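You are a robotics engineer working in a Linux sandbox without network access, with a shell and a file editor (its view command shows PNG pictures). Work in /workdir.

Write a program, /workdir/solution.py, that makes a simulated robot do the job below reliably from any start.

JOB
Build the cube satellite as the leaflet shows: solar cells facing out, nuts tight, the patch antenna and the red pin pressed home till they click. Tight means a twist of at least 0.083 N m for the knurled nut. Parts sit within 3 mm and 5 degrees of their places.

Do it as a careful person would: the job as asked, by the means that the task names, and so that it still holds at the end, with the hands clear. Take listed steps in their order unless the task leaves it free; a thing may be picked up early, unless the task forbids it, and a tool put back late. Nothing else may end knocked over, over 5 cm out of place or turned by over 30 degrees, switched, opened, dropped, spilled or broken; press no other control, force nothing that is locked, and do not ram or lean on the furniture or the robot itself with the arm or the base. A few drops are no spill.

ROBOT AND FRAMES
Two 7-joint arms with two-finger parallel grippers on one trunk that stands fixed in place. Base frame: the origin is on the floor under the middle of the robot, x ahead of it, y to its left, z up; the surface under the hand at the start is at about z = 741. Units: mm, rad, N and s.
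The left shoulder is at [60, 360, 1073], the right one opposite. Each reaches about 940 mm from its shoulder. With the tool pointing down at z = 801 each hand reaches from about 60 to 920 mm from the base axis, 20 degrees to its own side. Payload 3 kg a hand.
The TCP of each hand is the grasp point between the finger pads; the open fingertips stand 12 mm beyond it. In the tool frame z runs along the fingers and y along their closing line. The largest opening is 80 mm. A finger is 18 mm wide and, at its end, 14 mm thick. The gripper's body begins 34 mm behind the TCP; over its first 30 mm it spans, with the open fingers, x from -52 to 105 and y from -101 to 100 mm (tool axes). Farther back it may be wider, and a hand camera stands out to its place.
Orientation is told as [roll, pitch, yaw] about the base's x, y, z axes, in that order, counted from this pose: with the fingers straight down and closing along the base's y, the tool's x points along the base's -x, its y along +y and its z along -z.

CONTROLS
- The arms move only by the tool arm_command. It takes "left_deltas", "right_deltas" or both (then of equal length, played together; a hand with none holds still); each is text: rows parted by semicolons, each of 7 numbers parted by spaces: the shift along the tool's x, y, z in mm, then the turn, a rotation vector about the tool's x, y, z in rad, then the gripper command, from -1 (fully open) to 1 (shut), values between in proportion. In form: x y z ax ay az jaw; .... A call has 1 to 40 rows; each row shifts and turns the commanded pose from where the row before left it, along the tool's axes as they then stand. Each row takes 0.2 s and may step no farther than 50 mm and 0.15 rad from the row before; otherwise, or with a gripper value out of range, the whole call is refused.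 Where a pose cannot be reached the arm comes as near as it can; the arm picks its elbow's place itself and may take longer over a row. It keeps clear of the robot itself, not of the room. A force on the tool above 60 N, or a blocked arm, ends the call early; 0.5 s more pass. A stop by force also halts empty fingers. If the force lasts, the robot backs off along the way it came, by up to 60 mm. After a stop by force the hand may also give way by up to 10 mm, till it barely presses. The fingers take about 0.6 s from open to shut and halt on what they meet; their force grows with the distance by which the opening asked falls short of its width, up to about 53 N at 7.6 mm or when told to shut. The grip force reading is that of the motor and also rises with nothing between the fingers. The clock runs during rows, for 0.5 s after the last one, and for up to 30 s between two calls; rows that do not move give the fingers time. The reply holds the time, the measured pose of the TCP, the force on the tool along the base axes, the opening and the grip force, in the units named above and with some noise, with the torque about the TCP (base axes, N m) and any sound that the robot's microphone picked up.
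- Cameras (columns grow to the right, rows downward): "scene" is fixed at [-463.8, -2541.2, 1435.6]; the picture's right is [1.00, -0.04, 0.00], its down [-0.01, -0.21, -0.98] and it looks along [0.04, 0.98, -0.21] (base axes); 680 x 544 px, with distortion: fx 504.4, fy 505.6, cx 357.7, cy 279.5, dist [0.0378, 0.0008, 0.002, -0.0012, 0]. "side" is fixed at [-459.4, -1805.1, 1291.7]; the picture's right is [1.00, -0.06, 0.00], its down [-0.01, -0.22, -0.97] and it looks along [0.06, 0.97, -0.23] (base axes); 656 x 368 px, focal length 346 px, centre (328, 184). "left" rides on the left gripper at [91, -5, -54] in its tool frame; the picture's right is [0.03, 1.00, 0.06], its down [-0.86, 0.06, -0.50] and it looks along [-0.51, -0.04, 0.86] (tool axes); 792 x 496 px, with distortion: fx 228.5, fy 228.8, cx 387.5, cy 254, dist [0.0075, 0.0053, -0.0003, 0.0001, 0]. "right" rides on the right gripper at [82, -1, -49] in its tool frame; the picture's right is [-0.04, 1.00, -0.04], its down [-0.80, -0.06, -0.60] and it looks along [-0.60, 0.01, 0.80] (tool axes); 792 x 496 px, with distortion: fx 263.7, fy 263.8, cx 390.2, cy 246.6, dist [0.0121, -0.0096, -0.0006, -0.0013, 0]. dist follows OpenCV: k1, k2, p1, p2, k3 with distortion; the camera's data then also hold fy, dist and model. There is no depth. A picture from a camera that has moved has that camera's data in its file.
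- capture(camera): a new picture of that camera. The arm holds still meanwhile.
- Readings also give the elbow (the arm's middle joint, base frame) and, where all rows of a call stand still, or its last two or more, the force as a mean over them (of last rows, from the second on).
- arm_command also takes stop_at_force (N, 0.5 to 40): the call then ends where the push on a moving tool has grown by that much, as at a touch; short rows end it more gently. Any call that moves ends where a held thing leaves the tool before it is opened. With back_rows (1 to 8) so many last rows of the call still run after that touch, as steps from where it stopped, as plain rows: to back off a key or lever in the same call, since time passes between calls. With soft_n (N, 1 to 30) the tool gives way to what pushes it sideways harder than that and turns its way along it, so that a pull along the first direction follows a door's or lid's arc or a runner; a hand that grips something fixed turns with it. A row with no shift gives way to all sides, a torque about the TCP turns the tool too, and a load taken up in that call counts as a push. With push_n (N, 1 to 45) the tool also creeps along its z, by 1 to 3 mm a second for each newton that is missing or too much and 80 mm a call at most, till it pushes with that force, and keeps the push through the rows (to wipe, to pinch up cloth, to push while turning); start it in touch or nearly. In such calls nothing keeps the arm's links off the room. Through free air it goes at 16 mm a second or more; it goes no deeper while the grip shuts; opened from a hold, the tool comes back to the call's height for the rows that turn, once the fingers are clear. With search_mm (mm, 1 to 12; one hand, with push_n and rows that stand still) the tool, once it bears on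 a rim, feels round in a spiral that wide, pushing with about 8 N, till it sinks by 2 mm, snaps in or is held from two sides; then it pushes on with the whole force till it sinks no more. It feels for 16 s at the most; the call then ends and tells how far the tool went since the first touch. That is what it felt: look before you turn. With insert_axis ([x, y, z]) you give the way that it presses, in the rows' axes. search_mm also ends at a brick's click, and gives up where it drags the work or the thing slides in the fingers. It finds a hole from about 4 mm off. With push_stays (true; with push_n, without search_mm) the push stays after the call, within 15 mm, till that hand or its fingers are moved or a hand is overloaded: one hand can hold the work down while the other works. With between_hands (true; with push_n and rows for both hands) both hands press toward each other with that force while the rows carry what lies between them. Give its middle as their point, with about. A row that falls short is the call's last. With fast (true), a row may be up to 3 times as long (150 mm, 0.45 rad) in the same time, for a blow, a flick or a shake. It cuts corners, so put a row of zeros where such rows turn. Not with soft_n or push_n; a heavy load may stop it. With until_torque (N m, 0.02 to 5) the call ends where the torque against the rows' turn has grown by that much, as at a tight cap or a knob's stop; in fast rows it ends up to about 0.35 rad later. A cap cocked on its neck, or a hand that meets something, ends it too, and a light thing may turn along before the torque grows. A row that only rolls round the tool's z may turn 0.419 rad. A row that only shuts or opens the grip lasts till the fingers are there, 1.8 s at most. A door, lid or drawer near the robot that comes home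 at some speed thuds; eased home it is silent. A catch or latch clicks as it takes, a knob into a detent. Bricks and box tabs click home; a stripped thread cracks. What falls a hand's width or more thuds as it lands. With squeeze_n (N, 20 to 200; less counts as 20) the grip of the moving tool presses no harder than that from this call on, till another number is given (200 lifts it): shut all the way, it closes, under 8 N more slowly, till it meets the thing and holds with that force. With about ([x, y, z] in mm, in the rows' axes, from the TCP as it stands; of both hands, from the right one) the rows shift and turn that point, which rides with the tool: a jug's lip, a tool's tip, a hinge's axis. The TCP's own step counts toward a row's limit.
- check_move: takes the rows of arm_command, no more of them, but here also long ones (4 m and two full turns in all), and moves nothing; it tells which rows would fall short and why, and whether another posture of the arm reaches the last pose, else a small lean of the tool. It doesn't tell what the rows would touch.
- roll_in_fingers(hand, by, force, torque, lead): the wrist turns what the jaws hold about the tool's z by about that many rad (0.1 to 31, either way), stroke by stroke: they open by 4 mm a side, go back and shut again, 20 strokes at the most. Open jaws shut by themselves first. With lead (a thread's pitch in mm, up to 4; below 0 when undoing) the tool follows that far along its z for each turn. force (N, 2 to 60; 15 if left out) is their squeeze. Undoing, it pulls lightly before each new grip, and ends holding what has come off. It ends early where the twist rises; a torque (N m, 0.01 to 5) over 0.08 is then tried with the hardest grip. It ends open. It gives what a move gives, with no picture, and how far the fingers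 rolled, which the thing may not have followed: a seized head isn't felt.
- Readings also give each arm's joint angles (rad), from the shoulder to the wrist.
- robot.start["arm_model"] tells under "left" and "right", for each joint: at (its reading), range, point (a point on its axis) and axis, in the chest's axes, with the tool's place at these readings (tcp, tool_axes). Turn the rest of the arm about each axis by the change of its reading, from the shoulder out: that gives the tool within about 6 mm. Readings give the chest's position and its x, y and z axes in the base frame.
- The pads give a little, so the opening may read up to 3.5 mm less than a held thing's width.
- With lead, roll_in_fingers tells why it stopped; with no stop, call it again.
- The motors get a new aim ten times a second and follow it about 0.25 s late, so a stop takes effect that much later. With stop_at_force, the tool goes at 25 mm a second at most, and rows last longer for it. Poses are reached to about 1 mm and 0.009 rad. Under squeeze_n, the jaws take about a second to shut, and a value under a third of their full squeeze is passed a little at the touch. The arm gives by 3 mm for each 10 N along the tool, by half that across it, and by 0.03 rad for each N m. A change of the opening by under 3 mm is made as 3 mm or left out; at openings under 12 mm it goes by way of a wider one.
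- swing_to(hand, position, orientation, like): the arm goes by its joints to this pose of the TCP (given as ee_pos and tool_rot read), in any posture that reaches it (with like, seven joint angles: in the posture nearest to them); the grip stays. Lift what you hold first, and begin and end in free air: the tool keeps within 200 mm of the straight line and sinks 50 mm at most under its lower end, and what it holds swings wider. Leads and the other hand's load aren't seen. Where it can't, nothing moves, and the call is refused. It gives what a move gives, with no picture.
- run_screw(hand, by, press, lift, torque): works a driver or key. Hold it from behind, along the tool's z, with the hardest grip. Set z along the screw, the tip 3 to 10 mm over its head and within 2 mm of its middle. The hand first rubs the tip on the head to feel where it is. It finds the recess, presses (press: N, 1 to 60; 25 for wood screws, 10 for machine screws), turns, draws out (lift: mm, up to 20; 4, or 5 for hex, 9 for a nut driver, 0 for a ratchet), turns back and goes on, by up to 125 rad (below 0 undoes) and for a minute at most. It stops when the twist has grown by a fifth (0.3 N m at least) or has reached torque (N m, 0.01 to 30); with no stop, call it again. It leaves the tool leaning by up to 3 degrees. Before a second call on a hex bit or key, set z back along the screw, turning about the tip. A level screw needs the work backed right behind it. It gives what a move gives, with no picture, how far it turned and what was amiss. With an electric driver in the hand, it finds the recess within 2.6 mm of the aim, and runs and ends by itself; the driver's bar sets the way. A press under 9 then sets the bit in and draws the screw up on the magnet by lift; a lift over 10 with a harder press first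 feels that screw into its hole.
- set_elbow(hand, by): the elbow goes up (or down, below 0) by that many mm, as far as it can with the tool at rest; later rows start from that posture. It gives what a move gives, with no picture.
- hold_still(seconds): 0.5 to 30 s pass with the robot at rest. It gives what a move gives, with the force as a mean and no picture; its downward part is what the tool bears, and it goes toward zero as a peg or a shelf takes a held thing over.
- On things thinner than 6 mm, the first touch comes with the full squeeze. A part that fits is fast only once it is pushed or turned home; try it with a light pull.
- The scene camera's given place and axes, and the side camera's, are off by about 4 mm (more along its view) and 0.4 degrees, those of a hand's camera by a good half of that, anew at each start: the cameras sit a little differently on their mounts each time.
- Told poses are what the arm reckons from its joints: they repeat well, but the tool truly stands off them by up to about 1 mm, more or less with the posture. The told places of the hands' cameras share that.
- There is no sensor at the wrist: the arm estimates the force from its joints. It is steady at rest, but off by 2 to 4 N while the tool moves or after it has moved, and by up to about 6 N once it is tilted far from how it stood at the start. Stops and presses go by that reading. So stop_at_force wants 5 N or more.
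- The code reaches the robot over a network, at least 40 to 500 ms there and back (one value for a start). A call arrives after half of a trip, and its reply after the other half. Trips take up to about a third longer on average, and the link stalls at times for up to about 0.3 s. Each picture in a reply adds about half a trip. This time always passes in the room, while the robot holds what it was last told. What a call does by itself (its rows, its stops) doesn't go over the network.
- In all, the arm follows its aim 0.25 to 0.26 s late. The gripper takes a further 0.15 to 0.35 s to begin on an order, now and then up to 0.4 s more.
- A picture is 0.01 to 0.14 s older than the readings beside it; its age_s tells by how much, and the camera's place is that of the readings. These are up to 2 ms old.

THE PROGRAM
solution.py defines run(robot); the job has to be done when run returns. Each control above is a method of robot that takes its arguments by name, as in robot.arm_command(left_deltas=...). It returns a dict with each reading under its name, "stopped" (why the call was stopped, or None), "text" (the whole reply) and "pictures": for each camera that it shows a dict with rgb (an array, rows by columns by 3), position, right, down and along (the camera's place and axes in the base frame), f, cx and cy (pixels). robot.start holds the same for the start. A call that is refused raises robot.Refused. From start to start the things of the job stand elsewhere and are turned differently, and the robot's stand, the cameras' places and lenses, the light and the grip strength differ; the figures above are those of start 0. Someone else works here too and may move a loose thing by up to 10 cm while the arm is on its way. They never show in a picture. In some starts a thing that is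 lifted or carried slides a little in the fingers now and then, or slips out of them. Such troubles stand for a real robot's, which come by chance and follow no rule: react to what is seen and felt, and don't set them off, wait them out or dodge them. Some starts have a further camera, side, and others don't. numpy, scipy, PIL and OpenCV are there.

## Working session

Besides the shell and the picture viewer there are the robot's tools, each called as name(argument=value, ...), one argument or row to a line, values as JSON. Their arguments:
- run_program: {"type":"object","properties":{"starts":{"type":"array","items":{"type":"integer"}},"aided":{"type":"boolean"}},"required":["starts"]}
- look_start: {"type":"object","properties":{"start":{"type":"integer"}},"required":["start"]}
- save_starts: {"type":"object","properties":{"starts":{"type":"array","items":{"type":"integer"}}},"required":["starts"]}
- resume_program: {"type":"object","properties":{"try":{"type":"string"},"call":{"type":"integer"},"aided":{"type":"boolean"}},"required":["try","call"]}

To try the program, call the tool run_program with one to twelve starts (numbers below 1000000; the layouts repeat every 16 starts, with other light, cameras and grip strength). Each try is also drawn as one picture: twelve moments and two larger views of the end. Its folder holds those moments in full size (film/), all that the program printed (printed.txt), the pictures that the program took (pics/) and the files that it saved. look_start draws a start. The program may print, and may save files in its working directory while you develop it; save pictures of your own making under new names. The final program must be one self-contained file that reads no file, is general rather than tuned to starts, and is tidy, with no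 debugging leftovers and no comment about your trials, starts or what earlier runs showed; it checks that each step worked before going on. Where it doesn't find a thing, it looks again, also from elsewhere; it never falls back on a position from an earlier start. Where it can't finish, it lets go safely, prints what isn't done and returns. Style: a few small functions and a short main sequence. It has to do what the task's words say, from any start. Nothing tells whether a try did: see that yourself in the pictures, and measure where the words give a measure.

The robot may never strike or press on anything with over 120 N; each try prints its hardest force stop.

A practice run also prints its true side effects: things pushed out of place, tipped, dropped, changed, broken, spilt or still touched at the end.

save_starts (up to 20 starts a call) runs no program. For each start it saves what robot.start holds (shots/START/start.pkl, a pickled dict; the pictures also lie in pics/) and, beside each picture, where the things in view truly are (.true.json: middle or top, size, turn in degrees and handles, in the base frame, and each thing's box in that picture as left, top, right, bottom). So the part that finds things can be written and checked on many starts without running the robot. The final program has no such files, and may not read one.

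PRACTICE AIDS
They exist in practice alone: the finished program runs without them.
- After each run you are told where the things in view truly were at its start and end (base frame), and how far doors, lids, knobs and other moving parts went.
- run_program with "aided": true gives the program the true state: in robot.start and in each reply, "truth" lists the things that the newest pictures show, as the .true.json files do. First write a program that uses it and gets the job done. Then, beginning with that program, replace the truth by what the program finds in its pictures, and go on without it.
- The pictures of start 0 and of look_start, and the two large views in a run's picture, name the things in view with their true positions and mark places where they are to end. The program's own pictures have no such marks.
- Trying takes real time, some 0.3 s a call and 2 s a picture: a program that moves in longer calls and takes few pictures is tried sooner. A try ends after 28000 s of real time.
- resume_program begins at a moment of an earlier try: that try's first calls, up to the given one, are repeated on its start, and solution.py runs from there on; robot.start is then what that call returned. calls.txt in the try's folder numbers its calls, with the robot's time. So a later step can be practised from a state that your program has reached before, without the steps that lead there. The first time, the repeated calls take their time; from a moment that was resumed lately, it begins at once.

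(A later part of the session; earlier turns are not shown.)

```bash
cd /workdir && cat src/f_find.py; cat mk.py; cat x/log.py; for f in x/m4.py x/m6.py x/m7.py; do echo "#### $f"; cat $f; done; cat ed.py lg.sh
```

```text
# ---------------------------------------------------------------- finding things in views from above

CELL = 2.0
GRID = np.stack(np.meshgrid(np.arange(420, 1060, CELL), np.arange(-680, 680, CELL), [0.0], indexing="ij"), -1)[:, :, 0]


def cells(points):
    """The grid's indices under the points."""
    index = np.rint((points[..., :2] - GRID[0, 0, :2]) / CELL).astype(int)
    return tuple(np.moveaxis(np.clip(index, 0, np.array(GRID.shape[:2]) - 1), -1, 0))


def from_above(view, z):
    """The picture laid on the grid at that height, and how well it shows each cell."""
    uv = view.pixels(GRID + z * Z)
    sight = view.T[:3, 3] - GRID - z * Z
    weight = view.sample(uv, view.clear) * np.maximum(sight[..., 2], 0) ** 3 / norm(sight) ** 5
    return view.sample(uv), (1e5 * weight).astype(np.float32)


def stencil(kind, yaw, scale):
    """The kind's edges and coloured spots from above, to be laid over a grain and a colour map."""
    edges = kind.shape.edges
    edges = edges[(abs(edges[:, 2] - kind.level) < 7.5) & (abs(edges[:, 5]) < 0.7)]
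    points = edges[:, :3] + edges[:, 9:] * np.cross(edges[:, 3:6], Z)
    half = int(scale * norm(points[:, :2]).max() / CELL) + 3
    image = np.zeros((2 * half + 1, 2 * half + 1, 3), np.float32)
    copies = kind.turns[0] // kind.turns[1]
    for k in range(copies):
        R = spin(yaw + 2 * np.pi * k / kind.turns[0])[:2, :2]
        twice = 2 * np.arctan2(*(edges[:, 3:5] @ R.T).T) + np.pi
        for places, values in ((points[:, :2], np.c_[np.cos(twice), np.sin(twice), 0 * twice]), (kind.spots, Z)):
            index = np.rint(scale * places @ R.T / CELL).astype(int) + half
            np.add.at(image, tuple(index.T), values / len(places) / copies)
    return cv2.GaussianBlur(image, (0, 0), 0.5)


def likely_poses(kind, views, floor, scale, number, allowed=True):
    """The poses on the floor, with their scores, in which the kind's outline and colour match best."""
    total, weights = 0, 1e-3
    for view in views:
        image, weight = from_above(view, floor + scale * kind.level)
        total = total + weight[..., None] * np.dstack([grain_of(image), kind.colour(*cv2.split(image))])
        weights = weights + weight[..., None]
    maps = cv2.split((total / weights).astype(np.float32))
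    period = 2 * np.pi / kind.turns[0]
    yaws = np.linspace(0, period, int(period * norm(kind.shape.edges[:, :2]).mean() / 3) + 1, endpoint=False)
    scores = []
    for yaw in yaws:
        a, b, colour = (cv2.filter2D(m, -1, s) for m, s in zip(maps, cv2.split(stencil(kind, yaw, scale))))
        scores.append((a + b) * np.minimum(colour, 0.7) * allowed)
    score, best = np.max(scores, 0), np.argmax(scores, 0)
    peaks = np.argwhere((score == ndimage.maximum_filter(score, 5)) & (score > 0.4 * score.max()) & (score > 0.005))
    found = [(score[i, j], pose(GRID[i, j] + floor * Z, yaws[best[i, j]] * Z)) for i, j in peaks]
    return sorted(found, key=lambda one: -one[0])[:number]


def best_views(views, point, number=3):
    def merit(view):
        sight = view.T[:3, 3] - point
        return view.sees(point + 25 * np.array([X, Y, -X, -Y, 0 * Z])).mean() * sight[2] ** 3 / norm(sight) ** 5
    return sorted(views, key=merit)[-number:]


def colour_share(thing, views, others=()):
    """How many of the thing's spots show its colour, in the view that shows most."""
    kind = thing.kind
    points = thing.at(np.c_[kind.spots, np.full(len(kind.spots), kind.level)])
    shares = [kind.colour(*view.sample(view.pixels(points)[None])[0].T)[view.sees(points, others)] for view in views]
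    return max(share.sum() / max(len(share), 1) for share in shares)


def footprint(things, margin):
    mask = np.zeros(GRID.shape[:2], np.uint8)
    for thing in things:
        corners = cells(thing.at(thing.shape.corners))
        cv2.fillConvexPoly(mask, cv2.convexHull(np.int32(corners).T[:, ::-1].copy()), 1)
    return distance_to(mask) <= margin


def distance_to(mask):
    return CELL * cv2.distanceTransform((mask == 0).astype(np.uint8), cv2.DIST_L2, 5).clip(0, 1e3)


def bare_mat(views, table):
    """The cells in which the table's blue mat is seen, and the cells of the whole mat."""
    seen, weights = 0, 1e-3
    for view in views:
        image, weight = from_above(view, table)
        light = image.sum(2) + 1
        hue = image / light[..., None]
        bluish = (weight > 0.1 * weight.max()) & (hue[..., 2] > 1.15 * hue[..., 0])
        if bluish.sum() > 2000:
            mat = np.median(hue[bluish], 0)
            alike = (norm(hue - mat) < 0.5 * norm(mat - 1 / 3)) & (light > 0.55 * np.median(light[bluish]))
            seen, weights = seen + weight * alike, weights + weight
    bare = ndimage.binary_opening(seen / weights > 0.2, iterations=2)
    labels, _ = ndimage.label(bare)
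    bare &= np.bincount(labels.ravel())[labels] > 3000
    outline = cv2.convexHull(np.int32(np.argwhere(bare)[:, ::-1]))
    return bare, cv2.fillConvexPoly(np.zeros(bare.shape, np.uint8), outline, 1) > 0
import glob,sys,pickle,base64
# usage: mk.py [x/main.py [rundir call]]   (no args: clean final program)
s=''.join(open(f).read() for f in sorted(glob.glob('/workdir/src/*.py')))
if len(sys.argv)>1:
    st=None; call=0
    if len(sys.argv)>3:
        call=int(sys.argv[3]); st=base64.b64encode(pickle.load(open(glob.glob(f'/workdir/runs/{sys.argv[2]}*/states.pkl')[0],'rb'))[call]).decode()
    s+='\n\nSTATE=%r\nSTATE_CALL=%d\n'%(st,call)+open('/workdir/x/log.py').read()+open(sys.argv[1]).read()
open('/workdir/solution.py','w').write(s)
# ---- development wrapper: logs calls, views and fits; saves/restores state for resume
import pickle,base64,zlib,traceback,sys,time as _time
np.set_printoptions(suppress=True,precision=2,linewidth=200)
KINDS={k.name:k for k in(FRAME,PANEL,*LOOSE_KINDS)}
LOG={'views':[],'fits':[]}; _out=[]; NCALL=[0]; TRUTH=[[]]
def say(*a): _out.append(' '.join(str(x) for x in a))
class Spy:
    def __init__(s,r): s.r=r; s.start=r.start; s.Refused=r.Refused
    def __getattr__(s,name):
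        def call(**kw):
            r=getattr(s.r,name)(**kw); NCALL[0]+=1; s.last=r
            if r.get('truth'): TRUTH[0]=r['truth']
            if name!='capture':
                side=kw.get('hand') or('left' if 'left_deltas' in kw else 'right'); o={k:v for k,v in kw.items() if 'deltas' not in k and k!='hand'}
                extra=[l for l in r['text'].split('\n') if l and not l.startswith(('left_','right_','time_s','chest','truth','left joints allow','right joints allow'))]
                say('#%d'%NCALL[0],side[0],name[:4],o or '',np.array(r[side+'_ee_pos']),'F',np.array(r[side+'_wrist_force']),'Tz',r[side+'_ft_torque'][2],'w',r[side+'_gripper_width'],r[side+'_finger_force'],' | '.join(extra)[:400].replace('the force on the tool changed by as much as was asked; the commanded pose now lies on the row\'s line, as far along as the tool got','FORCE'))
            return r
        return call
_view_of=Arm.view_of
def view_of(self,reply):
    v=_view_of(self,reply); v.id=len(LOG['views']); p=dict(reply['pictures'][self.side]); p['rgb']=cv2.imencode('.jpg',np.ascontiguousarray(p['rgb'][...,::-1]),[cv2.IMWRITE_JPEG_QUALITY,96,cv2.IMWRITE_JPEG_SAMPLING_FACTOR,cv2.IMWRITE_JPEG_SAMPLING_FACTOR_444])[1]
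    LOG['views'].append(dict(pic=p,side=self.side,tool=v.tool,width=self.width,call=NCALL[0],truth=reply.get('truth'),lens=self.lens)); say('#%d'%NCALL[0],'view',v.id,self.side); return v
Arm.view_of=view_of
_fit=fit
def pack(t): return dict(kind=t.kind.name if t.kind else None,T=t.T.copy(),scale=t.scale,support=t.support,shape=None if t.kind and t.shape is t.kind.shape else(t.shape.edges,t.shape.boxes))
def unpack(d):
    k=KINDS.get(d['kind']); s=Shape()
    if d['shape'] is None: s=k.shape
    else: s.edges,s.boxes=d['shape']
    return Thing(s,d['T'],d['scale'],k,d['support'])
def fit(thing,views,*a,**kw):
    r=_fit(thing,views,*a,**kw); f=sys._getframe(1)
    while f.f_code.co_name.startswith('<'): f=f.f_back
    who=f.f_code.co_name
    if not who.startswith('find'):
        e=inv(thing.T)@r.T; LOG['fits'].append(dict(who=who,given=pack(thing),thing=pack(r),views=[v.id for v in views],others=[pack(t) for t in views[-1].others[1:]]))
        say('   fit',len(LOG['fits'])-1,who,r.kind.name if r.kind else '',[v.id for v in views],'sup %.2f'%r.support,'at',r.T[:3,3],'%.1f'%np.degrees(yaw_of(r.T)),'moved',e[:3,3],np.degrees(turn_of(e)))
    return r
Arm.call_number=NCALL
STATES={}
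def keep(b,label):
    B=b.bench; d={k:v for k,v in B.__dict__.items() if k not in('frame','loose','used')}
    if d.get('ground') is not None: d['ground']=d['ground'].astype(np.int16)
    STATES[NCALL[0]]=zlib.compress(pickle.dumps(dict(label=label,frame=pack(B.frame),loose=[pack(t) for t in B.loose],used=[pack(t) for t in B.used],rest=d,own={k:v for k,v in b.__dict__.items() if k not in('robot','bench','arms')},arms=[{k:getattr(a,k) for k in('lens','aim','mount','opening')} for a in b.arms])))
    say('=== STATE',label,'call',NCALL[0],'t',b.arms[0].reply['time_s'],b.arms[1].reply['time_s'],'real %.0f'%(_time.time()-_T0))
def begin(robot):
    robot=Spy(robot)
    if not STATE: return Builder(robot)
    s=pickle.loads(zlib.decompress(base64.b64decode(STATE))); NCALL[0]=STATE_CALL
    robot.start=dict(robot.start,pictures={k:dict(rgb=np.zeros((8,8,3),np.uint8),position=Z,right=X,down=Y,along=Z,f=1,cx=0,cy=0) for k in('left','right')})
    b=Builder(robot); B=b.bench; B.frame=unpack(s['frame']); B.table=B.frame.T[2,3]; B.__dict__.update(s['rest']); B.loose=[unpack(t) for t in s['loose']]; B.used=[Thing(KINDS[k].shape,np.eye(4),1,KINDS[k]) if isinstance(k,str) else unpack(k) for k in s['used']]; b.__dict__.update(s.get('own',{}))
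    for a,d in zip(b.arms,s['arms']): a.__dict__.update(d)
    return b
def truth(*names):
    for t in TRUTH[0]:
        if any(n in t['name'] for n in names): say('   true',t['name'],t['centre'],t['yaw'],t['tilt'],t['foot_top_z'])
_T0=_time.time()
def run(robot):
    try: main(begin(robot))
    except Exception: say(traceback.format_exc()[-900:]); print(_out[-1][-300:])
    open('log.txt','w').write('\n'.join(_out)+'\n'); pickle.dump(LOG,open('log.pkl','wb')); pickle.dump(STATES,open('states.pkl','wb'))
#### x/m4.py
def main(b):
    b.survey(); B=b.bench; say('table',B.table,'size',B.scale*130,[a.lens[:3,3] for a in b.arms]); keep(b,'survey')
    for i,step in enumerate(STACK+WALLS+TOP[:1]):
        b.mount(step); truth(step.kind.name,'frame'); keep(b,'step%d'%i)
#### x/m6.py
def yaw(*a):
    t=[t for t in TRUTH[0] if 'nut' in t['name'] and t['centre'][2]>790]; f=[t for t in TRUTH[0] if 'frame' in t['name']]
    say('   nut',*a,[((x['yaw']-f[0]['yaw'])%360,x['foot_top_z']) for x in t],'frame',[(x['centre'],x['yaw']) for x in f],'t',A.reply['time_s'],'real %.0f'%(_time.time()-_T0))
def screw_on(b,a,seat):
    global A
    A=a; B=b.bench; a.grip(21); a.load=None; a.settle(shift(z=1)@a.T)
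    M=b.upright(a,seat[:3,3]+13*Z); a.settle(M@spin(-2.4)); a.look(); yaw()
    for k in range(7):
        n=12 if k<6 else 7
        a.send([0,*n*[spin(.4)],21,*n*[spin(-.4)]],squeeze_n=20); a.track(a.aim); a.look(); yaw()
    keep(b,'down'); b.follow(B.frame,a.look(),STANDING)
    rad=np.arctan2(*seat[1::-1,3]); M=b.upright(a,seat[:3,3]+9.2*Z,[rad,rad+np.pi]); a.settle(shift(z=4)@M@spin(-.5))
    for k in range(7):
        a.settle(M@spin(-.5)); a.send([0 if k else 21,shift(z=6 if k else 0),REST],squeeze_n=200); tz=[]; snd=''
        for i in range(8):
            a.send([spin(.07)]); tz.append(a.reply[a.side+'_ft_torque'][2]); snd+=str(a.reply.get('heard',''))
        f=a.force; a.send([shift(z=-6 if k else 0),REST,21]); a.aim=a.aim@spin(.56); a.look(); yaw(tz,'mean %.3f'%np.mean(tz),f,snd)
Builder.screw_on=screw_on
def main(b):
    B=b.bench; B.frame.shape=frame_shape()
    for st in STACK+TOP[:1]: B.frame.shape.join(st.kind.shape,st.seats[0])
    for s in WALLS[0].seats: B.frame.shape.join(PANEL.shape,s,edges=False)
    b.mount(TOP[1])
#### x/m7.py
def press_home(self,arm,step,seat):
    B=self.bench; top=apply(seat,step.kind.shape.corners)[:,2].max()
    T=self.upright(arm,[*seat[:2,3],top],ROUND[[6]]+[0,np.pi]); arm.opening=0
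    self.travel(arm,shift(z=30)@T); arm.settle(shift(z=25)@T); say('left',arm.touch(-30*Z,8)); arm.look(); truth(step.kind.name)
    for f in 15,30,45:
        arm.send([np.eye(4)]*8,push_n=f); say(arm.reply['text'][-300:] if f==15 else '', list(arm.reply.keys()) if f==15 else ''); say('height',arm.T[2,3]-T[2,3]); arm.look(); truth(step.kind.name)
    arm.move(shift(z=50)@T); arm.opening=80; arm.settle(shift(z=50)@T)
    fit(Thing(step.kind.shape,B.place_of(seat),B.scale,step.kind),[arm.look()],(1,1,3,.01,.01,.02,1e-5),others=[B.frame]); truth(step.kind.name,'frame','deck')
Builder.press_home=press_home
def main(b):
    B=b.bench; say('table',B.table,B.scale); a=b.arms[1]
    for step in TOP[-2:]:
        try: b.mount(step); keep(b,step.kind.name)
        except Trouble as e: say("TROUBLE",e)
def sub(f,a,b,n=1):
    f=f if '/' in f else [x for x in __import__('glob').glob('/workdir/src/'+f+'*')][0]
    s=open(f).read(); assert s.count(a)>=1,(f,a); assert n!=1 or s.count(a)==1,('multi',f,a); open(f,'w').write(s.replace(a,b))
def cut(f,a,b,new=''):
    f=f if '/' in f else [x for x in __import__('glob').glob('/workdir/src/'+f+'*')][0]
    s=open(f).read(); i=s.index(a); j=s.index(b,i+1) if b else len(s); open(f,'w').write(s[:i]+new+s[j:])
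#!/bin/bash
# lg.sh run from to : log section
sed -n "/STATE $2 /,/STATE $3 /p" runs/$1*/log.txt | tr -s ' ' | cut -c1-${4:-170}
```

```bash
cd /workdir; cat dev.py; cat u3.py; cat ov.py; ls x runs
```

```text
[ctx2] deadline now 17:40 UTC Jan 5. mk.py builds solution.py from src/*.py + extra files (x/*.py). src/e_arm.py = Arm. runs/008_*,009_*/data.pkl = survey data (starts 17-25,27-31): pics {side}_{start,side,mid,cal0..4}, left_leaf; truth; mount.
run_program output costs ~1.2k tokens per start. ~48 s per start for 15 pictures.
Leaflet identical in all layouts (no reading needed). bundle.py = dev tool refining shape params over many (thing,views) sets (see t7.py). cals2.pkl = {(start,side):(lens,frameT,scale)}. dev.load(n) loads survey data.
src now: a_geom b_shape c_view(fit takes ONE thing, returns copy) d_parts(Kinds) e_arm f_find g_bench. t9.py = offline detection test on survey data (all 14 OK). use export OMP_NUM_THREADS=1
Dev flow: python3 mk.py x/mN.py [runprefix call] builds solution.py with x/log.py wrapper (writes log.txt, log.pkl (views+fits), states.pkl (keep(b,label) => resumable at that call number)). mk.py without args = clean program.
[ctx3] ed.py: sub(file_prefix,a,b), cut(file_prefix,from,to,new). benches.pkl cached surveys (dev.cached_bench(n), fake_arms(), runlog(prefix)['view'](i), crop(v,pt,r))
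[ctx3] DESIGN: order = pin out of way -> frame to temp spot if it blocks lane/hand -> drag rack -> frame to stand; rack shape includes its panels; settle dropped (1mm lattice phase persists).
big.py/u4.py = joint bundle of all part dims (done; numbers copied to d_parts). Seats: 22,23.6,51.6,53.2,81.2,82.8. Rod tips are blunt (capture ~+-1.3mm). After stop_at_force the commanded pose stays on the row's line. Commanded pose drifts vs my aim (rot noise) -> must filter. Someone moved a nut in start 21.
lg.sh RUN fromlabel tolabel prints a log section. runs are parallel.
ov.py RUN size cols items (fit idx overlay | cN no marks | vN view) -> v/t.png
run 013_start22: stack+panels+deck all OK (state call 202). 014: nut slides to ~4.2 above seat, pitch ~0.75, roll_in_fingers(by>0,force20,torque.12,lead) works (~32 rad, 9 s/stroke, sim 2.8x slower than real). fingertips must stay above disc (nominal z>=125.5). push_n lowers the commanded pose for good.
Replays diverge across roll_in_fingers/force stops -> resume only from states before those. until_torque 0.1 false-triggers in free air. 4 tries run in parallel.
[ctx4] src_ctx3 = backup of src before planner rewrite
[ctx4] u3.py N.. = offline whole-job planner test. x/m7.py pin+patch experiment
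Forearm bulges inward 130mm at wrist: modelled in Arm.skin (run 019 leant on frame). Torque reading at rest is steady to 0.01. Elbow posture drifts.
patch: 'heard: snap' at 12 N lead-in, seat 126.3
import glob,pickle,json,sys,os
for _f in sorted(glob.glob('/workdir/src/*.py')): exec(compile(open(_f).read(),_f,'exec'))
np.set_printoptions(suppress=True,precision=3,linewidth=200)
from vis0 import loadp,save,grid
def told_tool(r,side):
    T=shift(*r[side+'_ee_pos']); T[:3,:3]=Rotation.from_euler('xyz',r[side+'_tool_rot']).as_matrix(); return T@DOWN
def mount_of(start,side):
    return inv(told_tool(start,side))@View(start['pictures'][side],np.eye(4)).told
def mkview(f,lens,mount,opening=80):
    v=View(loadp(f),lens); v.others=[Thing(hand_shape(opening),v.told@inv(mount))]; return v
def overlay(v,things,z=3,size=None,marks=True):
    uvs=[v.outline(t,[o for o in things if o is not t]) for t in things]
    al=np.vstack([u[1] for u in uvs])
    if len(al)==0: return np.zeros((size or 100,size or 100,3),np.uint8)
    c=(al.min(0)+al.max(0))/2; h=(al.max(0)-al.min(0)).max()/2+8
    if size: z=size/(2*h)
    n=int(round(2*h*z)); M=np.array([[-z,0,(c[0]+h)*z],[0,-z,(c[1]+h)*z]])
    im=cv2.warpAffine(np.ascontiguousarray(v.rgb),M,(size or n,size or n),flags=cv2.INTER_CUBIC)
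    for _,uv,nr in uvs:
        if not len(uv) or not marks: continue
        o,w=v.edges_near(uv,nr,1.5)
        for p,a,b in zip(uv@M[:,:2].T+M[:,2],o,w):
            cv2.circle(im,(int(p[0]*8),int(p[1]*8)),8,(0,255,0) if abs(a)<.8 and b>.4 else (255,0,0),-1,cv2.LINE_AA,3)
    return im
def ortho(v,T,xs,ys,z,res,gridmm=10):
    u,w=np.meshgrid(np.arange(xs[0],xs[1],1/res),np.arange(ys[1],ys[0],-1/res))
    uv=v.pixels(apply(T,np.stack([u,w,u*0+z],-1))).astype(np.float32)
    im=cv2.remap(np.ascontiguousarray(v.rgb),uv[...,0],uv[...,1],cv2.INTER_CUBIC)
    if gridmm:
        for x in np.arange(np.ceil(xs[0]/gridmm)*gridmm,xs[1],gridmm):
            for y in np.arange(np.ceil(ys[0]/gridmm)*gridmm,ys[1],gridmm):
                cv2.drawMarker(im,(int(round((x-xs[0])*res)),int(round((ys[1]-y)*res))),(255,0,0) if x or y else (255,255,0),0,4)
    return im
def load(n):
    d=pickle.load(open(glob.glob(f'/workdir/runs/00[89]_start{n}/data.pkl')[0],'rb'))
    d['lens']={s:np.eye(4) for s in('left','right')}; d['V']={}
    for k,p in d['pics'].items():
        s=k.split('_')[0]; v=View(p,d['lens'][s]); v.tool=v.told@inv(d['mount'][s]); v.others=[Thing(hand_shape(80),v.tool)]; d['V'][k]=v
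    d['get']=lambda name:[t for t in d['truth'] if name in t['name']]
    return d
STARTS=[17,18,19,20,21,22,23,24,25,27,28,29,30,31]
def tpose(t): return shift(*t['centre'][:2],t['foot_top_z'][0])@spin(np.radians(t['yaw']))
KINDS={k.name:k for k in(FRAME,PANEL,*LOOSE_KINDS)}
def pack(t): return dict(kind=t.kind.name if t.kind else None,T=t.T.copy(),scale=t.scale,support=t.support,shape=None if t.kind and t.shape is t.kind.shape else(t.shape.edges,t.shape.boxes))
def unpack(d):
    k=KINDS.get(d['kind']); s=Shape()
    if d['shape'] is None: s=k.shape
    else: s.edges,s.boxes=d['shape']
    return Thing(s,d['T'].copy(),d['scale'],k,d['support'])
def fake_arms():
    out=[]
    for side,sg in(('left',1),('right',-1)):
        a=Arm.__new__(Arm); a.side,a.sign,a.shoulder=side,sg,np.array([60,360.*sg,1073]); out.append(a)
    return out
def cached_bench(n):
    s=pickle.load(open('/workdir/benches.pkl','rb'))[n]; B=Bench(); B.bare,B.mat=s['bare'],s['mat']; B.frame=unpack(s['frame']); B.table=B.frame.T[2,3]; B.frame.shape=frame_shape(); B.loose=[unpack(t) for t in s['loose']]; B.map_trays(); return B
def runlog(prefix):
    L=pickle.load(open(glob.glob(f'/workdir/runs/{prefix}*/log.pkl')[0],'rb')); cache={}
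    def view(i):
        if i not in cache:
            d=L['views'][i]; p=dict(d['pic']); p['rgb']=cv2.imdecode(p['rgb'],1)[...,::-1]; v=View(p,d['lens']); v.tool=d['tool']; v.others=[Thing(hand_shape(d['width']),v.tool)]; v.id=i; v.truth=d['truth']; v.side=d['side']; v.call=d['call']; cache[i]=v
        return cache[i]
    L['view']=view; return L
def crop(v,point,r,size=380):
    c=v.pixels(np.array([point],float))[0]; h=r*v.focal[0]/norm(v.T[:3,3]-point); z=size/2/h
    return cv2.warpAffine(np.ascontiguousarray(v.rgb),np.array([[-z,0,(c[0]+h)*z],[0,-z,(c[1]+h)*z]]),(size,size),flags=cv2.INTER_CUBIC)
def fk(side,q,n=0):
    m=pickle.load(open(f'/workdir/shots/{n}/start.pkl','rb'))['arm_model'][side]; T=shift(z=1073); out=[]
    for a,a0,p,ax in zip(q,m['at'],m['point'],m['axis']):
        out.append((apply(T,p),T[:3,:3]@ax)); T=T@shift(*p)@spin(a-a0,unit(np.array(ax)))@shift(*-np.array(p))
    return out,apply(T,m['tcp'])
from dev import *
import time
A=fake_arms()
def outl(im,t,c):
    cs=cells(t.at(t.shape.corners)); cv2.polylines(im,[cv2.convexHull(np.int32(cs).T[:,::-1].copy())],True,c)
def d(g): return '--' if g is None else '%s%.0f'%(g.arm.side[0],g.cost)
def play(B):
    t0=time.time(); row=[]; ok=True
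    im=np.zeros(B.mat.shape+(3,),np.uint8); im[B.mat]=(0,0,90); im[B.ground>0]=(70,70,70)
    for t in B.things(): outl(im,t,(255,255,0))
    try:
        plan=best_arrangement(B,A); row+=['%.0fs'%(time.time()-t0),str(shoulder_distances(A,plan[0][None]).T[0].round())]; home=B.rack.T
        for g in rearranging(B,A,*plan):
            g.part.T=g.goal; outl(im,g.part,(255,0,255)); row+=['>'+g.part.kind.name[:3],d(g)]
        outl(im,B.frame,(0,255,0)); outl(im,B.rack,(255,0,0)); row+=['|']
        for st in STACK+WALLS+TOP:
            if st.kind is PANEL: B.single_out_panel()
            if st.kind is DECK and effort(B.rack,home[None])>1:
                g=drag_to(B,A,home); row+=['<rack',d(g)]
                if g: B.rack.T=home
                elif effort(B.rack,home[None])>25: ok=False
            g=grip_for(B,A,st)
            if not g:
                g=regrip(B,A,st); p=g.part; p.T=g.goal; outl(im,p,(0,255,255)); row+=['>',d(g)]; g=grip_for(B,A,st)
            if g.cost>3.5: row+=[st.kind.name[:2]+':'+d(g)]
            B.build_in(g.part,B.seat_at(g.goal))
    except Trouble as e: row+=['TROUBLE',str(e)]; ok=False
    return ok,' '.join(row)+' %.0fs'%(time.time()-t0),im[::-1,::-1][20:-20,110:-110]
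if __name__=='__main__':
    ims=[]
    for n in [int(a) for a in sys.argv[1:]] or [0]+STARTS:
        ok,row,im=play(cached_bench(n)); print(n,row,flush=True); ims.append(im)
    save('v/t.png',grid(ims,4))
from dev import *
# ov.py RUN size cols items ; item = fit index (overlay) | vN (whole view) | cN (fit, no marks)
L=runlog(sys.argv[1]); n=int(sys.argv[2]); ims=[]
for a in sys.argv[4:]:
    if a[0]=='v': im=L['view'](int(a[1:])).rgb[::-1,::-1]; h,w=im.shape[:2]; ims.append(cv2.resize(im[:,(w-h)//2:(w+h)//2],(n,n))); continue
    f=L['fits'][int(a.lstrip('c'))]; v=L['view'](f['views'][-1]); v.others=v.others[:1]+[unpack(o) for o in f['others']]; ims.append(overlay(v,[unpack(f['thing'])],size=n,marks=a[0]!='c'))
save('v/t.png',grid(ims,int(sys.argv[3])))
runs:
002_start0
003_start0
004_start0
005_start0
006_start0
007_start0
008_start17
008_start18
009_start19
009_start20
009_start21
009_start22
009_start23
009_start24
009_start25
009_start27
009_start28
009_start29
009_start30
009_start31
010_start0
011_start21
011_start22
012_start22
013_start22
014_start22
015_start22
016_start22
017_start22
018_start22
019_start22
020_start22
021_start22
022_start22
023_start22
024_start22

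x:
collect.py
log.py
m1.py
m2.py
m3.py
m4.py
m5.py
m6.py
m7.py
m8.py
```

```bash
cd /workdir && grep -n -A2 " roll " runs/01[4-9]*/log.txt runs/02*/log.txt | tr -s ' ' | cut -c1-330 | head -70
```

```text
runs/014_start22/log.txt:19:#214 r roll {'by': 12, 'force': 20, 'torque': 0.12, 'lead': 1} [714.4 70.6 880.1] F [-0.2 -0.1 0.6] Tz -0.03 w 22.9 0.1 fingers rolled: 12.008 | strokes: 6
runs/014_start22/log.txt-20-#215 view 3 right
runs/014_start22/log.txt-21- true satellite frame [687.0, 39.0, 809.0] -87.0 0 [749.0, 868.0]
runs/014_start22/log.txt:22:#216 r roll {'by': 12, 'force': 20, 'torque': 0.12, 'lead': 1} [714.3 69.9 879.2] F [0.2 0.5 0.9] Tz 0.03 w 22.9 0.2 fingers rolled: 12.008 | strokes: 5
runs/014_start22/log.txt-23-#217 view 4 right
runs/014_start22/log.txt-24- true satellite frame [687.0, 38.0, 809.0] -88.0 0 [749.0, 868.0]
runs/014_start22/log.txt:25:#218 r roll {'by': 12, 'force': 20, 'torque': 0.12, 'lead': 1} [714.9 68.8 878.1] F [ 0.2 1. -1.6] Tz 0.09 w 23.5 0.1 fingers rolled: 8.343 | strokes: 6 | stopped: the twist at the wrist rose to the torque asked for
runs/014_start22/log.txt-26-#219 view 5 right
runs/014_start22/log.txt-27- true satellite frame [687.0, 38.0, 809.0] -88.0 0 [749.0, 868.0]
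--
runs/015_start22/log.txt:19:#247 r roll {'by': 8, 'force': 20, 'torque': 0.12, 'lead': 0.75} [406.1 324. 915.6] F [0.8 1.2 0.7] Tz -0.07 w 0.0 0.0 fingers rolled: 0.0 | strokes: 0 | stopped: the jaws are shut, and hold nothing
runs/015_start22/log.txt-20-#248 view 3 right
runs/015_start22/log.txt-21- nut [(56.0, [855.0, 871.0])] frame [([686.0, 41.0, 809.0], -91.0)] t 723.9 real 510
runs/015_start22/log.txt:22:#249 r roll {'by': 8, 'force': 20, 'torque': 0.12, 'lead': 0.75} [406.1 324. 915.6] F [0.9 1.1 0.6] Tz -0.07 w 0.0 0.1 fingers rolled: 0.0 | strokes: 0 | stopped: the jaws are shut, and hold nothing
runs/015_start22/log.txt-23-#250 view 4 right
runs/015_start22/log.txt-24- nut [(56.0, [855.0, 871.0])] frame [([686.0, 41.0, 809.0], -91.0)] t 727.0 real 512
runs/015_start22/log.txt:25:#251 r roll {'by': 1.5, 'force': 20, 'torque': 0.16, 'lead': 0.75} [406.1 324. 915.6] F [0.8 1.3 0.5] Tz -0.07 w 0.0 0.1 fingers rolled: 0.0 | strokes: 0 | stopped: the jaws are shut, and hold nothing
runs/015_start22/log.txt-26-#252 view 5 right
runs/015_start22/log.txt-27- nut [(56.0, [855.0, 871.0])] frame [([686.0, 41.0, 809.0], -91.0)] t 730.1 real 514
runs/015_start22/log.txt:28:#253 r roll {'by': 1.5, 'force': 20, 'torque': 0.2, 'lead': 0.75} [406.1 324. 915.6] F [0.9 1.3 0.7] Tz -0.07 w 0.0 0.0 fingers rolled: 0.0 | strokes: 0 | stopped: the jaws are shut, and hold nothing
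runs/015_start22/log.txt-29-#254 view 6 right
runs/015_start22/log.txt-30- nut [(56.0, [855.0, 871.0])] frame [([686.0, 41.0, 809.0], -91.0)] t 733.2 real 517
runs/015_start22/log.txt:31:#255 r roll {'by': 1.5, 'force': 20, 'torque': 0.3, 'lead': 0.75} [406.1 324. 915.6] F [0.9 1.2 0.6] Tz -0.07 w 0.0 0.0 fingers rolled: 0.0 | strokes: 0 | stopped: the jaws are shut, and hold nothing
runs/015_start22/log.txt-32-#256 view 7 right
runs/015_start22/log.txt-33- nut [(56.0, [855.0, 871.0])] frame [([686.0, 41.0, 809.0], -91.0)] t 736.3 real 519
runs/015_start22/log.txt:34:#257 r roll {'by': 1.5, 'force': 20, 'torque': 0.5, 'lead': 0.75} [406.1 324. 915.6] F [0.8 1.3 0.6] Tz -0.08 w 0.0 0.0 fingers rolled: 0.0 | strokes: 0 | stopped: the jaws are shut, and hold nothing
runs/015_start22/log.txt-35-#258 view 8 right
runs/015_start22/log.txt-36- nut [(56.0, [855.0, 871.0])] frame [([686.0, 41.0, 809.0], -91.0)] t 739.4 real 521
--
runs/016_start22/log.txt:58:#248 r roll {'by': 10, 'force': 20, 'torque': 0.12, 'lead': 0.75} [715.2 69.5 876.5] F [ 0.1 0.4 -1.2] Tz -0.16 w 0.0 0.0 fingers rolled: 0.0 | strokes: 0 | stopped: the jaws are shut, and hold nothing
runs/016_start22/log.txt-59-#249 view 9 right
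runs/016_start22/log.txt-60- nut [(69.0, [859.0, 874.0])] frame [([745.0, 9.0, 809.0], -117.0)] t 588.3 real 120 tool -95 j7 -1.019
runs/016_start22/log.txt:61:#250 r roll {'by': 10, 'force': 20, 'torque': 0.12, 'lead': 0.75} [715.2 69.5 876.5] F [ 0.3 0.4 -1.2] Tz -0.15 w 0.0 0.0 fingers rolled: 0.0 | strokes: 0 | stopped: the jaws are shut, and hold nothing
runs/016_start22/log.txt-62-#251 view 10 right
runs/016_start22/log.txt-63- nut [(69.0, [859.0, 874.0])] frame [([745.0, 9.0, 809.0], -117.0)] t 591.4 real 122 tool -95 j7 -1.019
runs/016_start22/log.txt:64:#252 r roll {'by': 10, 'force': 20, 'torque': 0.12, 'lead': 0.75} [715.2 69.5 876.5] F [ 0.2 0.3 -1.2] Tz -0.15 w 0.0 0.0 fingers rolled: 0.0 | strokes: 0 | stopped: the jaws are shut, and hold nothing
runs/016_start22/log.txt-65-#253 view 11 right
runs/016_start22/log.txt-66- nut [(69.0, [859.0, 874.0])] frame [([745.0, 9.0, 809.0], -117.0)] t 594.4 real 124 tool -95 j7 -1.019
runs/016_start22/log.txt:67:#254 r roll {'by': 1.5, 'force': 20, 'torque': 0.16, 'lead': 0.75} [715.2 69.5 876.5] F [ 0. 0.5 -1.3] Tz -0.16 w 0.0 0.0 fingers rolled: 0.0 | strokes: 0 | stopped: the jaws are shut, and hold nothing
runs/016_start22/log.txt-68-#255 view 12 right
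runs/016_start22/log.txt-69- nut [(69.0, [859.0, 874.0])] frame [([745.0, 9.0, 809.0], -117.0)] t 597.5 real 126 tool -95 j7 -1.019
runs/016_start22/log.txt:70:#256 r roll {'by': 1.5, 'force': 20, 'torque': 0.2, 'lead': 0.75} [715.2 69.5 876.5] F [ 0.1 0.4 -1.3] Tz -0.16 w 0.0 0.1 fingers rolled: 0.0 | strokes: 0 | stopped: the jaws are shut, and hold nothing
runs/016_start22/log.txt-71-#257 view 13 right
runs/016_start22/log.txt-72- nut [(69.0, [859.0, 874.0])] frame [([745.0, 9.0, 809.0], -117.0)] t 600.6 real 129 tool -95 j7 -1.019
runs/016_start22/log.txt:73:#258 r roll {'by': 1.5, 'force': 20, 'torque': 0.25, 'lead': 0.75} [715.2 69.5 876.5] F [ 0.1 0.5 -1.2] Tz -0.15 w 0.0 0.0 fingers rolled: 0.0 | strokes: 0 | stopped: the jaws are shut, and hold nothing
runs/016_start22/log.txt-74-#259 view 14 right
runs/016_start22/log.txt-75- nut [(69.0, [859.0, 874.0])] frame [([745.0, 9.0, 809.0], -117.0)] t 603.6 real 131 tool -95 j7 -1.019
runs/016_start22/log.txt:76:#260 r roll {'by': 1.5, 'force': 20, 'torque': 0.3, 'lead': 0.75} [715.2 69.5 876.5] F [ 0.1 0.3 -1.2] Tz -0.16 w 0.0 0.0 fingers rolled: 0.0 | strokes: 0 | stopped: the jaws are shut, and hold nothing
runs/016_start22/log.txt-77-#261 view 15 right
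runs/016_start22/log.txt-78- nut [(69.0, [859.0, 874.0])] frame [([745.0, 9.0, 809.0], -117.0)] t 606.8 real 133 tool -95 j7 -1.019
runs/016_start22/log.txt:79:#262 r roll {'by': 1.5, 'force': 20, 'torque': 0.4, 'lead': 0.75} [715.2 69.5 876.5] F [ 0.1 0.3 -1.3] Tz -0.14 w 0.0 0.0 fingers rolled: 0.0 | strokes: 0 | stopped: the jaws are shut, and hold nothing
runs/016_start22/log.txt-80-#263 view 16 right
runs/016_start22/log.txt-81- nut [(69.0, [859.0, 874.0])] frame [([745.0, 9.0, 809.0], -117.0)] t 609.9 real 135 tool -95 j7 -1.019
runs/016_start22/log.txt:82:#264 r roll {'by': 1.5, 'force': 20, 'torque': 0.6, 'lead': 0.75} [715.2 69.5 876.5] F [ 0. 0.3 -1.3] Tz -0.15 w 0.0 0.0 fingers rolled: 0.0 | strokes: 0 | stopped: the jaws are shut, and hold nothing
runs/016_start22/log.txt-83-#265 view 17 right
runs/016_start22/log.txt-84- nut [(69.0, [859.0, 874.0])] frame [([745.0, 9.0, 809.0], -117.0)] t 613.0 real 137 tool -95 j7 -1.019
--
runs/017_start22/log.txt:65:#254 r roll {'by': 10, 'force': 20, 'torque': 0.12, 'lead': 0.5} [716.1 69.9 881.3] F [-1.1 -0.6 -0.5] Tz -0.14 w 23.3 0.0 fingers rolled: 4.869 | strokes: 4 | stopped: the twist at the wrist rose to the torque asked for
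runs/017_start22/log.txt-66-#255 view 10 right
runs/017_start22/log.txt-67- nut [(60.0, [855.0, 871.0])] frame [([688.0, 40.0, 809.0], -89.0)] t 622.8 real 246 tool 162 j7 0.777
runs/017_start22/log.txt:68:#256 r roll {'by': 10, 'force': 20, 'torque': 0.12, 'lead': 0.5} [715.5 69.6 881.1] F [0. 0.1 3.4] Tz -0.09 w 22.9 0.0 fingers rolled: 2.705 | strokes: 3 | stopped: the twist at the wrist rose to the torque asked for
runs/017_start22/log.txt-69-#257 view 11 right
runs/017_start22/log.txt-70- nut [(52.0, [855.0, 871.0])] frame [([688.0, 39.0, 809.0], -90.0)] t 652.3 real 304 tool -121 j7 -0.468
runs/017_start22/log.txt:71:#258 r roll {'by': 10, 'force': 20, 'torque': 0.12, 'lead': 0.5} [715.1 66.7 883.4] F [ 0.5 0.9 -0.7] Tz -0.07 w 0.0 36.7 fingers rolled: 5.725 | strokes: 4 | stopped: the grip shut on nothing
runs/017_start22/log.txt-72-#259 view 12 right
runs/017_start22/log.txt-73- nut [(46.0, [855.0, 871.0])] frame [([690.0, 47.0, 809.0], -88.0)] t 701.6 real 423 tool -44 j7 -1.689
```

```bash
cd /workdir && cat runs/024*/log.txt | tr -s ' ' | cut -c1-260 | grep -v "^#[0-9]* view" | awk 'NR<50 || /nut/' | head -80; cat x/m8.py
```

```text
#203 l arm_ [ 420.5 479.9 1079.8] F [-0.2 -1.1 0.2] Tz -0.03 w 80.0 0.0 
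#204 r arm_ [ 728. -442.1 821.7] F [1.7 1. 0.9] Tz 0.01 w 44.7 0.2 
 fit 0 follow knurled nut [0] sup 0.68 at [ 727.93 -440.95 753.97] 0.0 moved [ 0.02 -0.06 -0. ] [0. 0. 0.01]
 fit 1 follow knurled nut [0] sup 0.73 at [ 728.36 -441.52 753.98] 0.0 moved [ 0.45 -0.63 0.01] [0. 0. 0.01]
#206 r arm_ [ 728.4 -441.1 800.6] F [-0.4 -0.3 1.2] Tz -0.07 w 22.7 0.1 
#207 r arm_ {'stop_at_force': 10} [ 728.9 -441.6 775.1] F [0.9 2.5 0.3] Tz -0.02 w 22.7 0.0 
#208 r arm_ {'squeeze_n': 200} [ 728.9 -441.6 775.4] F [0.8 2.3 1.1] Tz -0.02 w 12.8 64.3 
#209 r arm_ [713.8 70.4 910.5] F [ 0.4 0.6 -1.2] Tz -0.13 w 12.8 64.9 
 fit 2 inspect knurled nut [1] sup 0.62 at [714.47 69.86 888.84] -117.2 moved [ 0.11 0. -0.01] [-0. 0. 0.]
 fit 3 follow frame [1] sup 0.74 at [688.5 37.97 750.38] -87.5 moved [0.99 0.29 0.27] [-0. 0. 0.03]
 fit 4 follow frame [1] sup 0.72 at [688.52 37.85 750.41] -87.5 moved [1.11 0.3 0.3 ] [-0. 0. 0.02]
#211 r arm_ [714. 69.7 893.6] F [0.6 0.4 0.7] Tz 0.0 w 12.8 64.1 
#212 r arm_ {'stop_at_force': 12} [714.4 70.2 883.1] F [-0.3 -0.4 2.1] Tz 0.09 w 12.6 64.2 stopped in row 2 (right hand): FORCE
#213 r arm_ [714.4 70.2 883.1] F [ 0.4 -0.1 1.8] Tz 0.08 w 20.8 0.0 
#214 r arm_ [714.4 70.7 883.6] F [ 0.2 -0.3 0.3] Tz 0.09 w 20.8 0.0 
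#215 r arm_ [714.9 70.8 878.6] F [-0.8 0.3 -0.6] Tz 0.13 w 20.8 0.1 
#216 r arm_ [715. 69.6 879.6] F [-0.5 1.3 0.3] Tz 0.09 w 20.8 0.1 
 nut [(217.0, [859.0, 875.0])] frame [([688.0, 39.0, 809.0], -88.0)] t 523.0 real 36
#218 r arm_ {'squeeze_n': 20} [714.8 69.6 879.7] F [ 0.4 0.1 -1. ] Tz -0.15 w 21.0 0.0 
 nut [(302.0, [858.0, 874.0])] frame [([687.0, 38.0, 809.0], -88.0)] t 530.9 real 60
#220 r arm_ {'squeeze_n': 20} [715.3 69.1 879.6] F [0.2 0.5 1. ] Tz 0.05 w 21.0 0.2 
 nut [(28.0, [858.0, 874.0])] frame [([687.0, 39.0, 809.0], -89.0)] t 538.7 real 83
#222 r arm_ {'squeeze_n': 20} [713.8 70.2 879.3] F [-0.2 1.5 1.5] Tz 0.05 w 20.6 0.0 
 nut [(113.0, [857.0, 873.0])] frame [([687.0, 38.0, 809.0], -89.0)] t 546.5 real 108
#224 r arm_ {'squeeze_n': 20} [714.9 69.1 879.4] F [0.8 2.1 1.3] Tz 0.01 w 20.6 0.1 
 nut [(198.0, [857.0, 873.0])] frame [([687.0, 39.0, 809.0], -89.0)] t 554.4 real 129
#226 r arm_ {'squeeze_n': 20} [714.4 69.9 879.9] F [-0.2 2.4 0. ] Tz -0.03 w 20.8 0.0 
 nut [(284.0, [856.0, 872.0])] frame [([687.0, 39.0, 809.0], -89.0)] t 562.4 real 152
#228 r arm_ {'squeeze_n': 20} [714.7 69.8 880.1] F [ 1.5 -0.4 -1. ] Tz -0.09 w 20.8 0.1 
 nut [(11.0, [856.0, 872.0])] frame [([687.0, 39.0, 809.0], -89.0)] t 570.2 real 169
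#230 r arm_ {'squeeze_n': 20} [714.6 69.8 880.1] F [0.6 0.7 0.7] Tz 0.02 w 20.8 0.1 
 nut [(211.0, [856.0, 871.0])] frame [([687.0, 39.0, 809.0], -89.0)] t 575.9 real 182
=== STATE down call 231 t 490.9 575.9 real 182
 fit 5 follow frame [10] sup 0.59 at [687.68 38.09 750.47] -88.3 moved [-0.16 -0.81 0.09] [ 0. -0. -0.83]
 fit 6 follow frame [10] sup 0.61 at [687.6 38.26 750.57] -88.4 moved [-0.34 -0.88 0.2 ] [ 0. 0. -0.95]
#233 r arm_ [714.4 69.6 879.5] F [ 1.1 -0.3 1.9] Tz -0.01 w 20.8 0.0 
#234 r arm_ [714.3 69.5 880.8] F [0.2 0.2 1.9] Tz 0.01 w 20.8 0.0 
#235 r arm_ [714.9 69.8 877.4] F [-0.5 1.4 -0.4] Tz -0.15 w 20.8 0.0 
#236 r arm_ {'squeeze_n': 200} [714.9 69.9 876.9] F [-0.9 2. 1.4] Tz -0.14 w 20.8 0.1 
#237 r arm_ [715.5 70.3 877.5] F [-0.8 2.3 0.3] Tz -0.13 w 20.8 0.1 
#238 r arm_ [714.4 70.4 877.5] F [-0.7 1.1 -0.1] Tz -0.03 w 20.8 0.0 
#239 r arm_ [714.8 70.3 877.2] F [-1. -1.2 0.6] Tz 0.04 w 20.8 0.1 
#240 r arm_ [714.9 70.3 877.3] F [-0.4 -0.3 1.4] Tz -0.04 w 20.8 0.1 
#241 r arm_ [714.9 69.8 876.1] F [-1.3 -0.5 1.4] Tz 0.01 w 20.8 0.0 
#242 r arm_ [715.3 69.5 877.4] F [0.8 0.3 0.9] Tz -0.07 w 20.8 0.0 
#243 r arm_ [715.3 69.6 877.3] F [-0.1 0. 1.2] Tz 0.05 w 20.8 0.1 
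#244 r arm_ [715. 69.5 877.1] F [-0.7 0.8 -1.2] Tz 0.12 w 20.8 0.0 
#245 r arm_ [714.8 69.5 876.6] F [-0.2 0.7 -1.1] Tz 0.1 w 20.8 0.1 
 nut [-0.13, -0.03, 0.04, -0.04, 0.01, -0.07, 0.05, 0.12] mean -0.006 [-0.7 0.8 -1.2] [(211.0, [856.0, 871.0])] frame [([687.0, 39.0, 809.0], -89.0)] t 598.0 real 196
 nut [0.02, -0.12, -0.07, 0.02, 0.07, -0.05, 0.12, -0.13] mean -0.018 [-5.3 -3.1 10.1] [(179.0, [855.0, 871.0])] frame [([688.0, 40.0, 809.0], -89.0)] t 613.6 real 240
 nut [-0.06, -0.05, -0.05, 0.11, 0.06, 0.03, -0.05, 0.08] mean 0.009 [-3.5 0.8 9.3] [(148.0, [855.0, 871.0])] frame [([688.0, 40.0, 809.0], -89.0)] t 629.2 real 284
 nut [-0.05, -0.01, 0.08, 0.0, 0.07, 0.21, 0.05, 0.18] mean 0.066 [-0.6 0.9 10. ] [(117.0, [855.0, 871.0])] frame [([687.0, 40.0, 809.0], -90.0)] t 644.6 real 325
 nut [0.18, 0.02, 0.11, 0.07, 0.2, 0.08, 0.15, 0.18] mean 0.124 [-1.4 1. 9.4] [(86.0, [855.0, 871.0])] frame [([687.0, 41.0, 809.0], -90.0)] t 660.3 real 366
 nut [0.15, 0.12, -0.03, 0.13, 0.11, 0.21, 0.08, 0.08] mean 0.106 [-3.1 0.1 9.2] [(68.0, [855.0, 871.0])] frame [([687.0, 41.0, 809.0], -91.0)] t 676.1 real 411
 nut [0.25, 0.29, 0.18, 0.2, 0.19, 0.18, 0.13, 0.2] mean 0.203 [-1.8 0.6 8.3] [(48.0, [855.0, 871.0])] frame [([686.0, 43.0, 809.0], -94.0)] t 692.0 real 454
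 fit 7 mount knurled nut [18] sup 0.67 at [714.68 69.65 856.76] -118.4 moved [-0.14 0.09 0.63] [ 0.01 -0.03 -0. ]
def main(b):
    l,r=b.arms
    for a,o in (l,r),(r,l):
        b.park(o); a.move(shift(760,330*a.sign,1000)@DOWN)
        T=shift(640,-230*a.sign,1150)@spin(a.sign*np.pi/2)@spin(-1.57,Y)@DOWN
        o.move(shift(600,-300*a.sign,1080)@spin(a.sign*np.pi/2)@DOWN,T); o.look(); say(a.reply[a.side+'_joint angles'],a.reply[a.side+'_elbow'])
        o.move(shift(600,-300*a.sign,1080)@spin(a.sign*np.pi/2)@DOWN)
```

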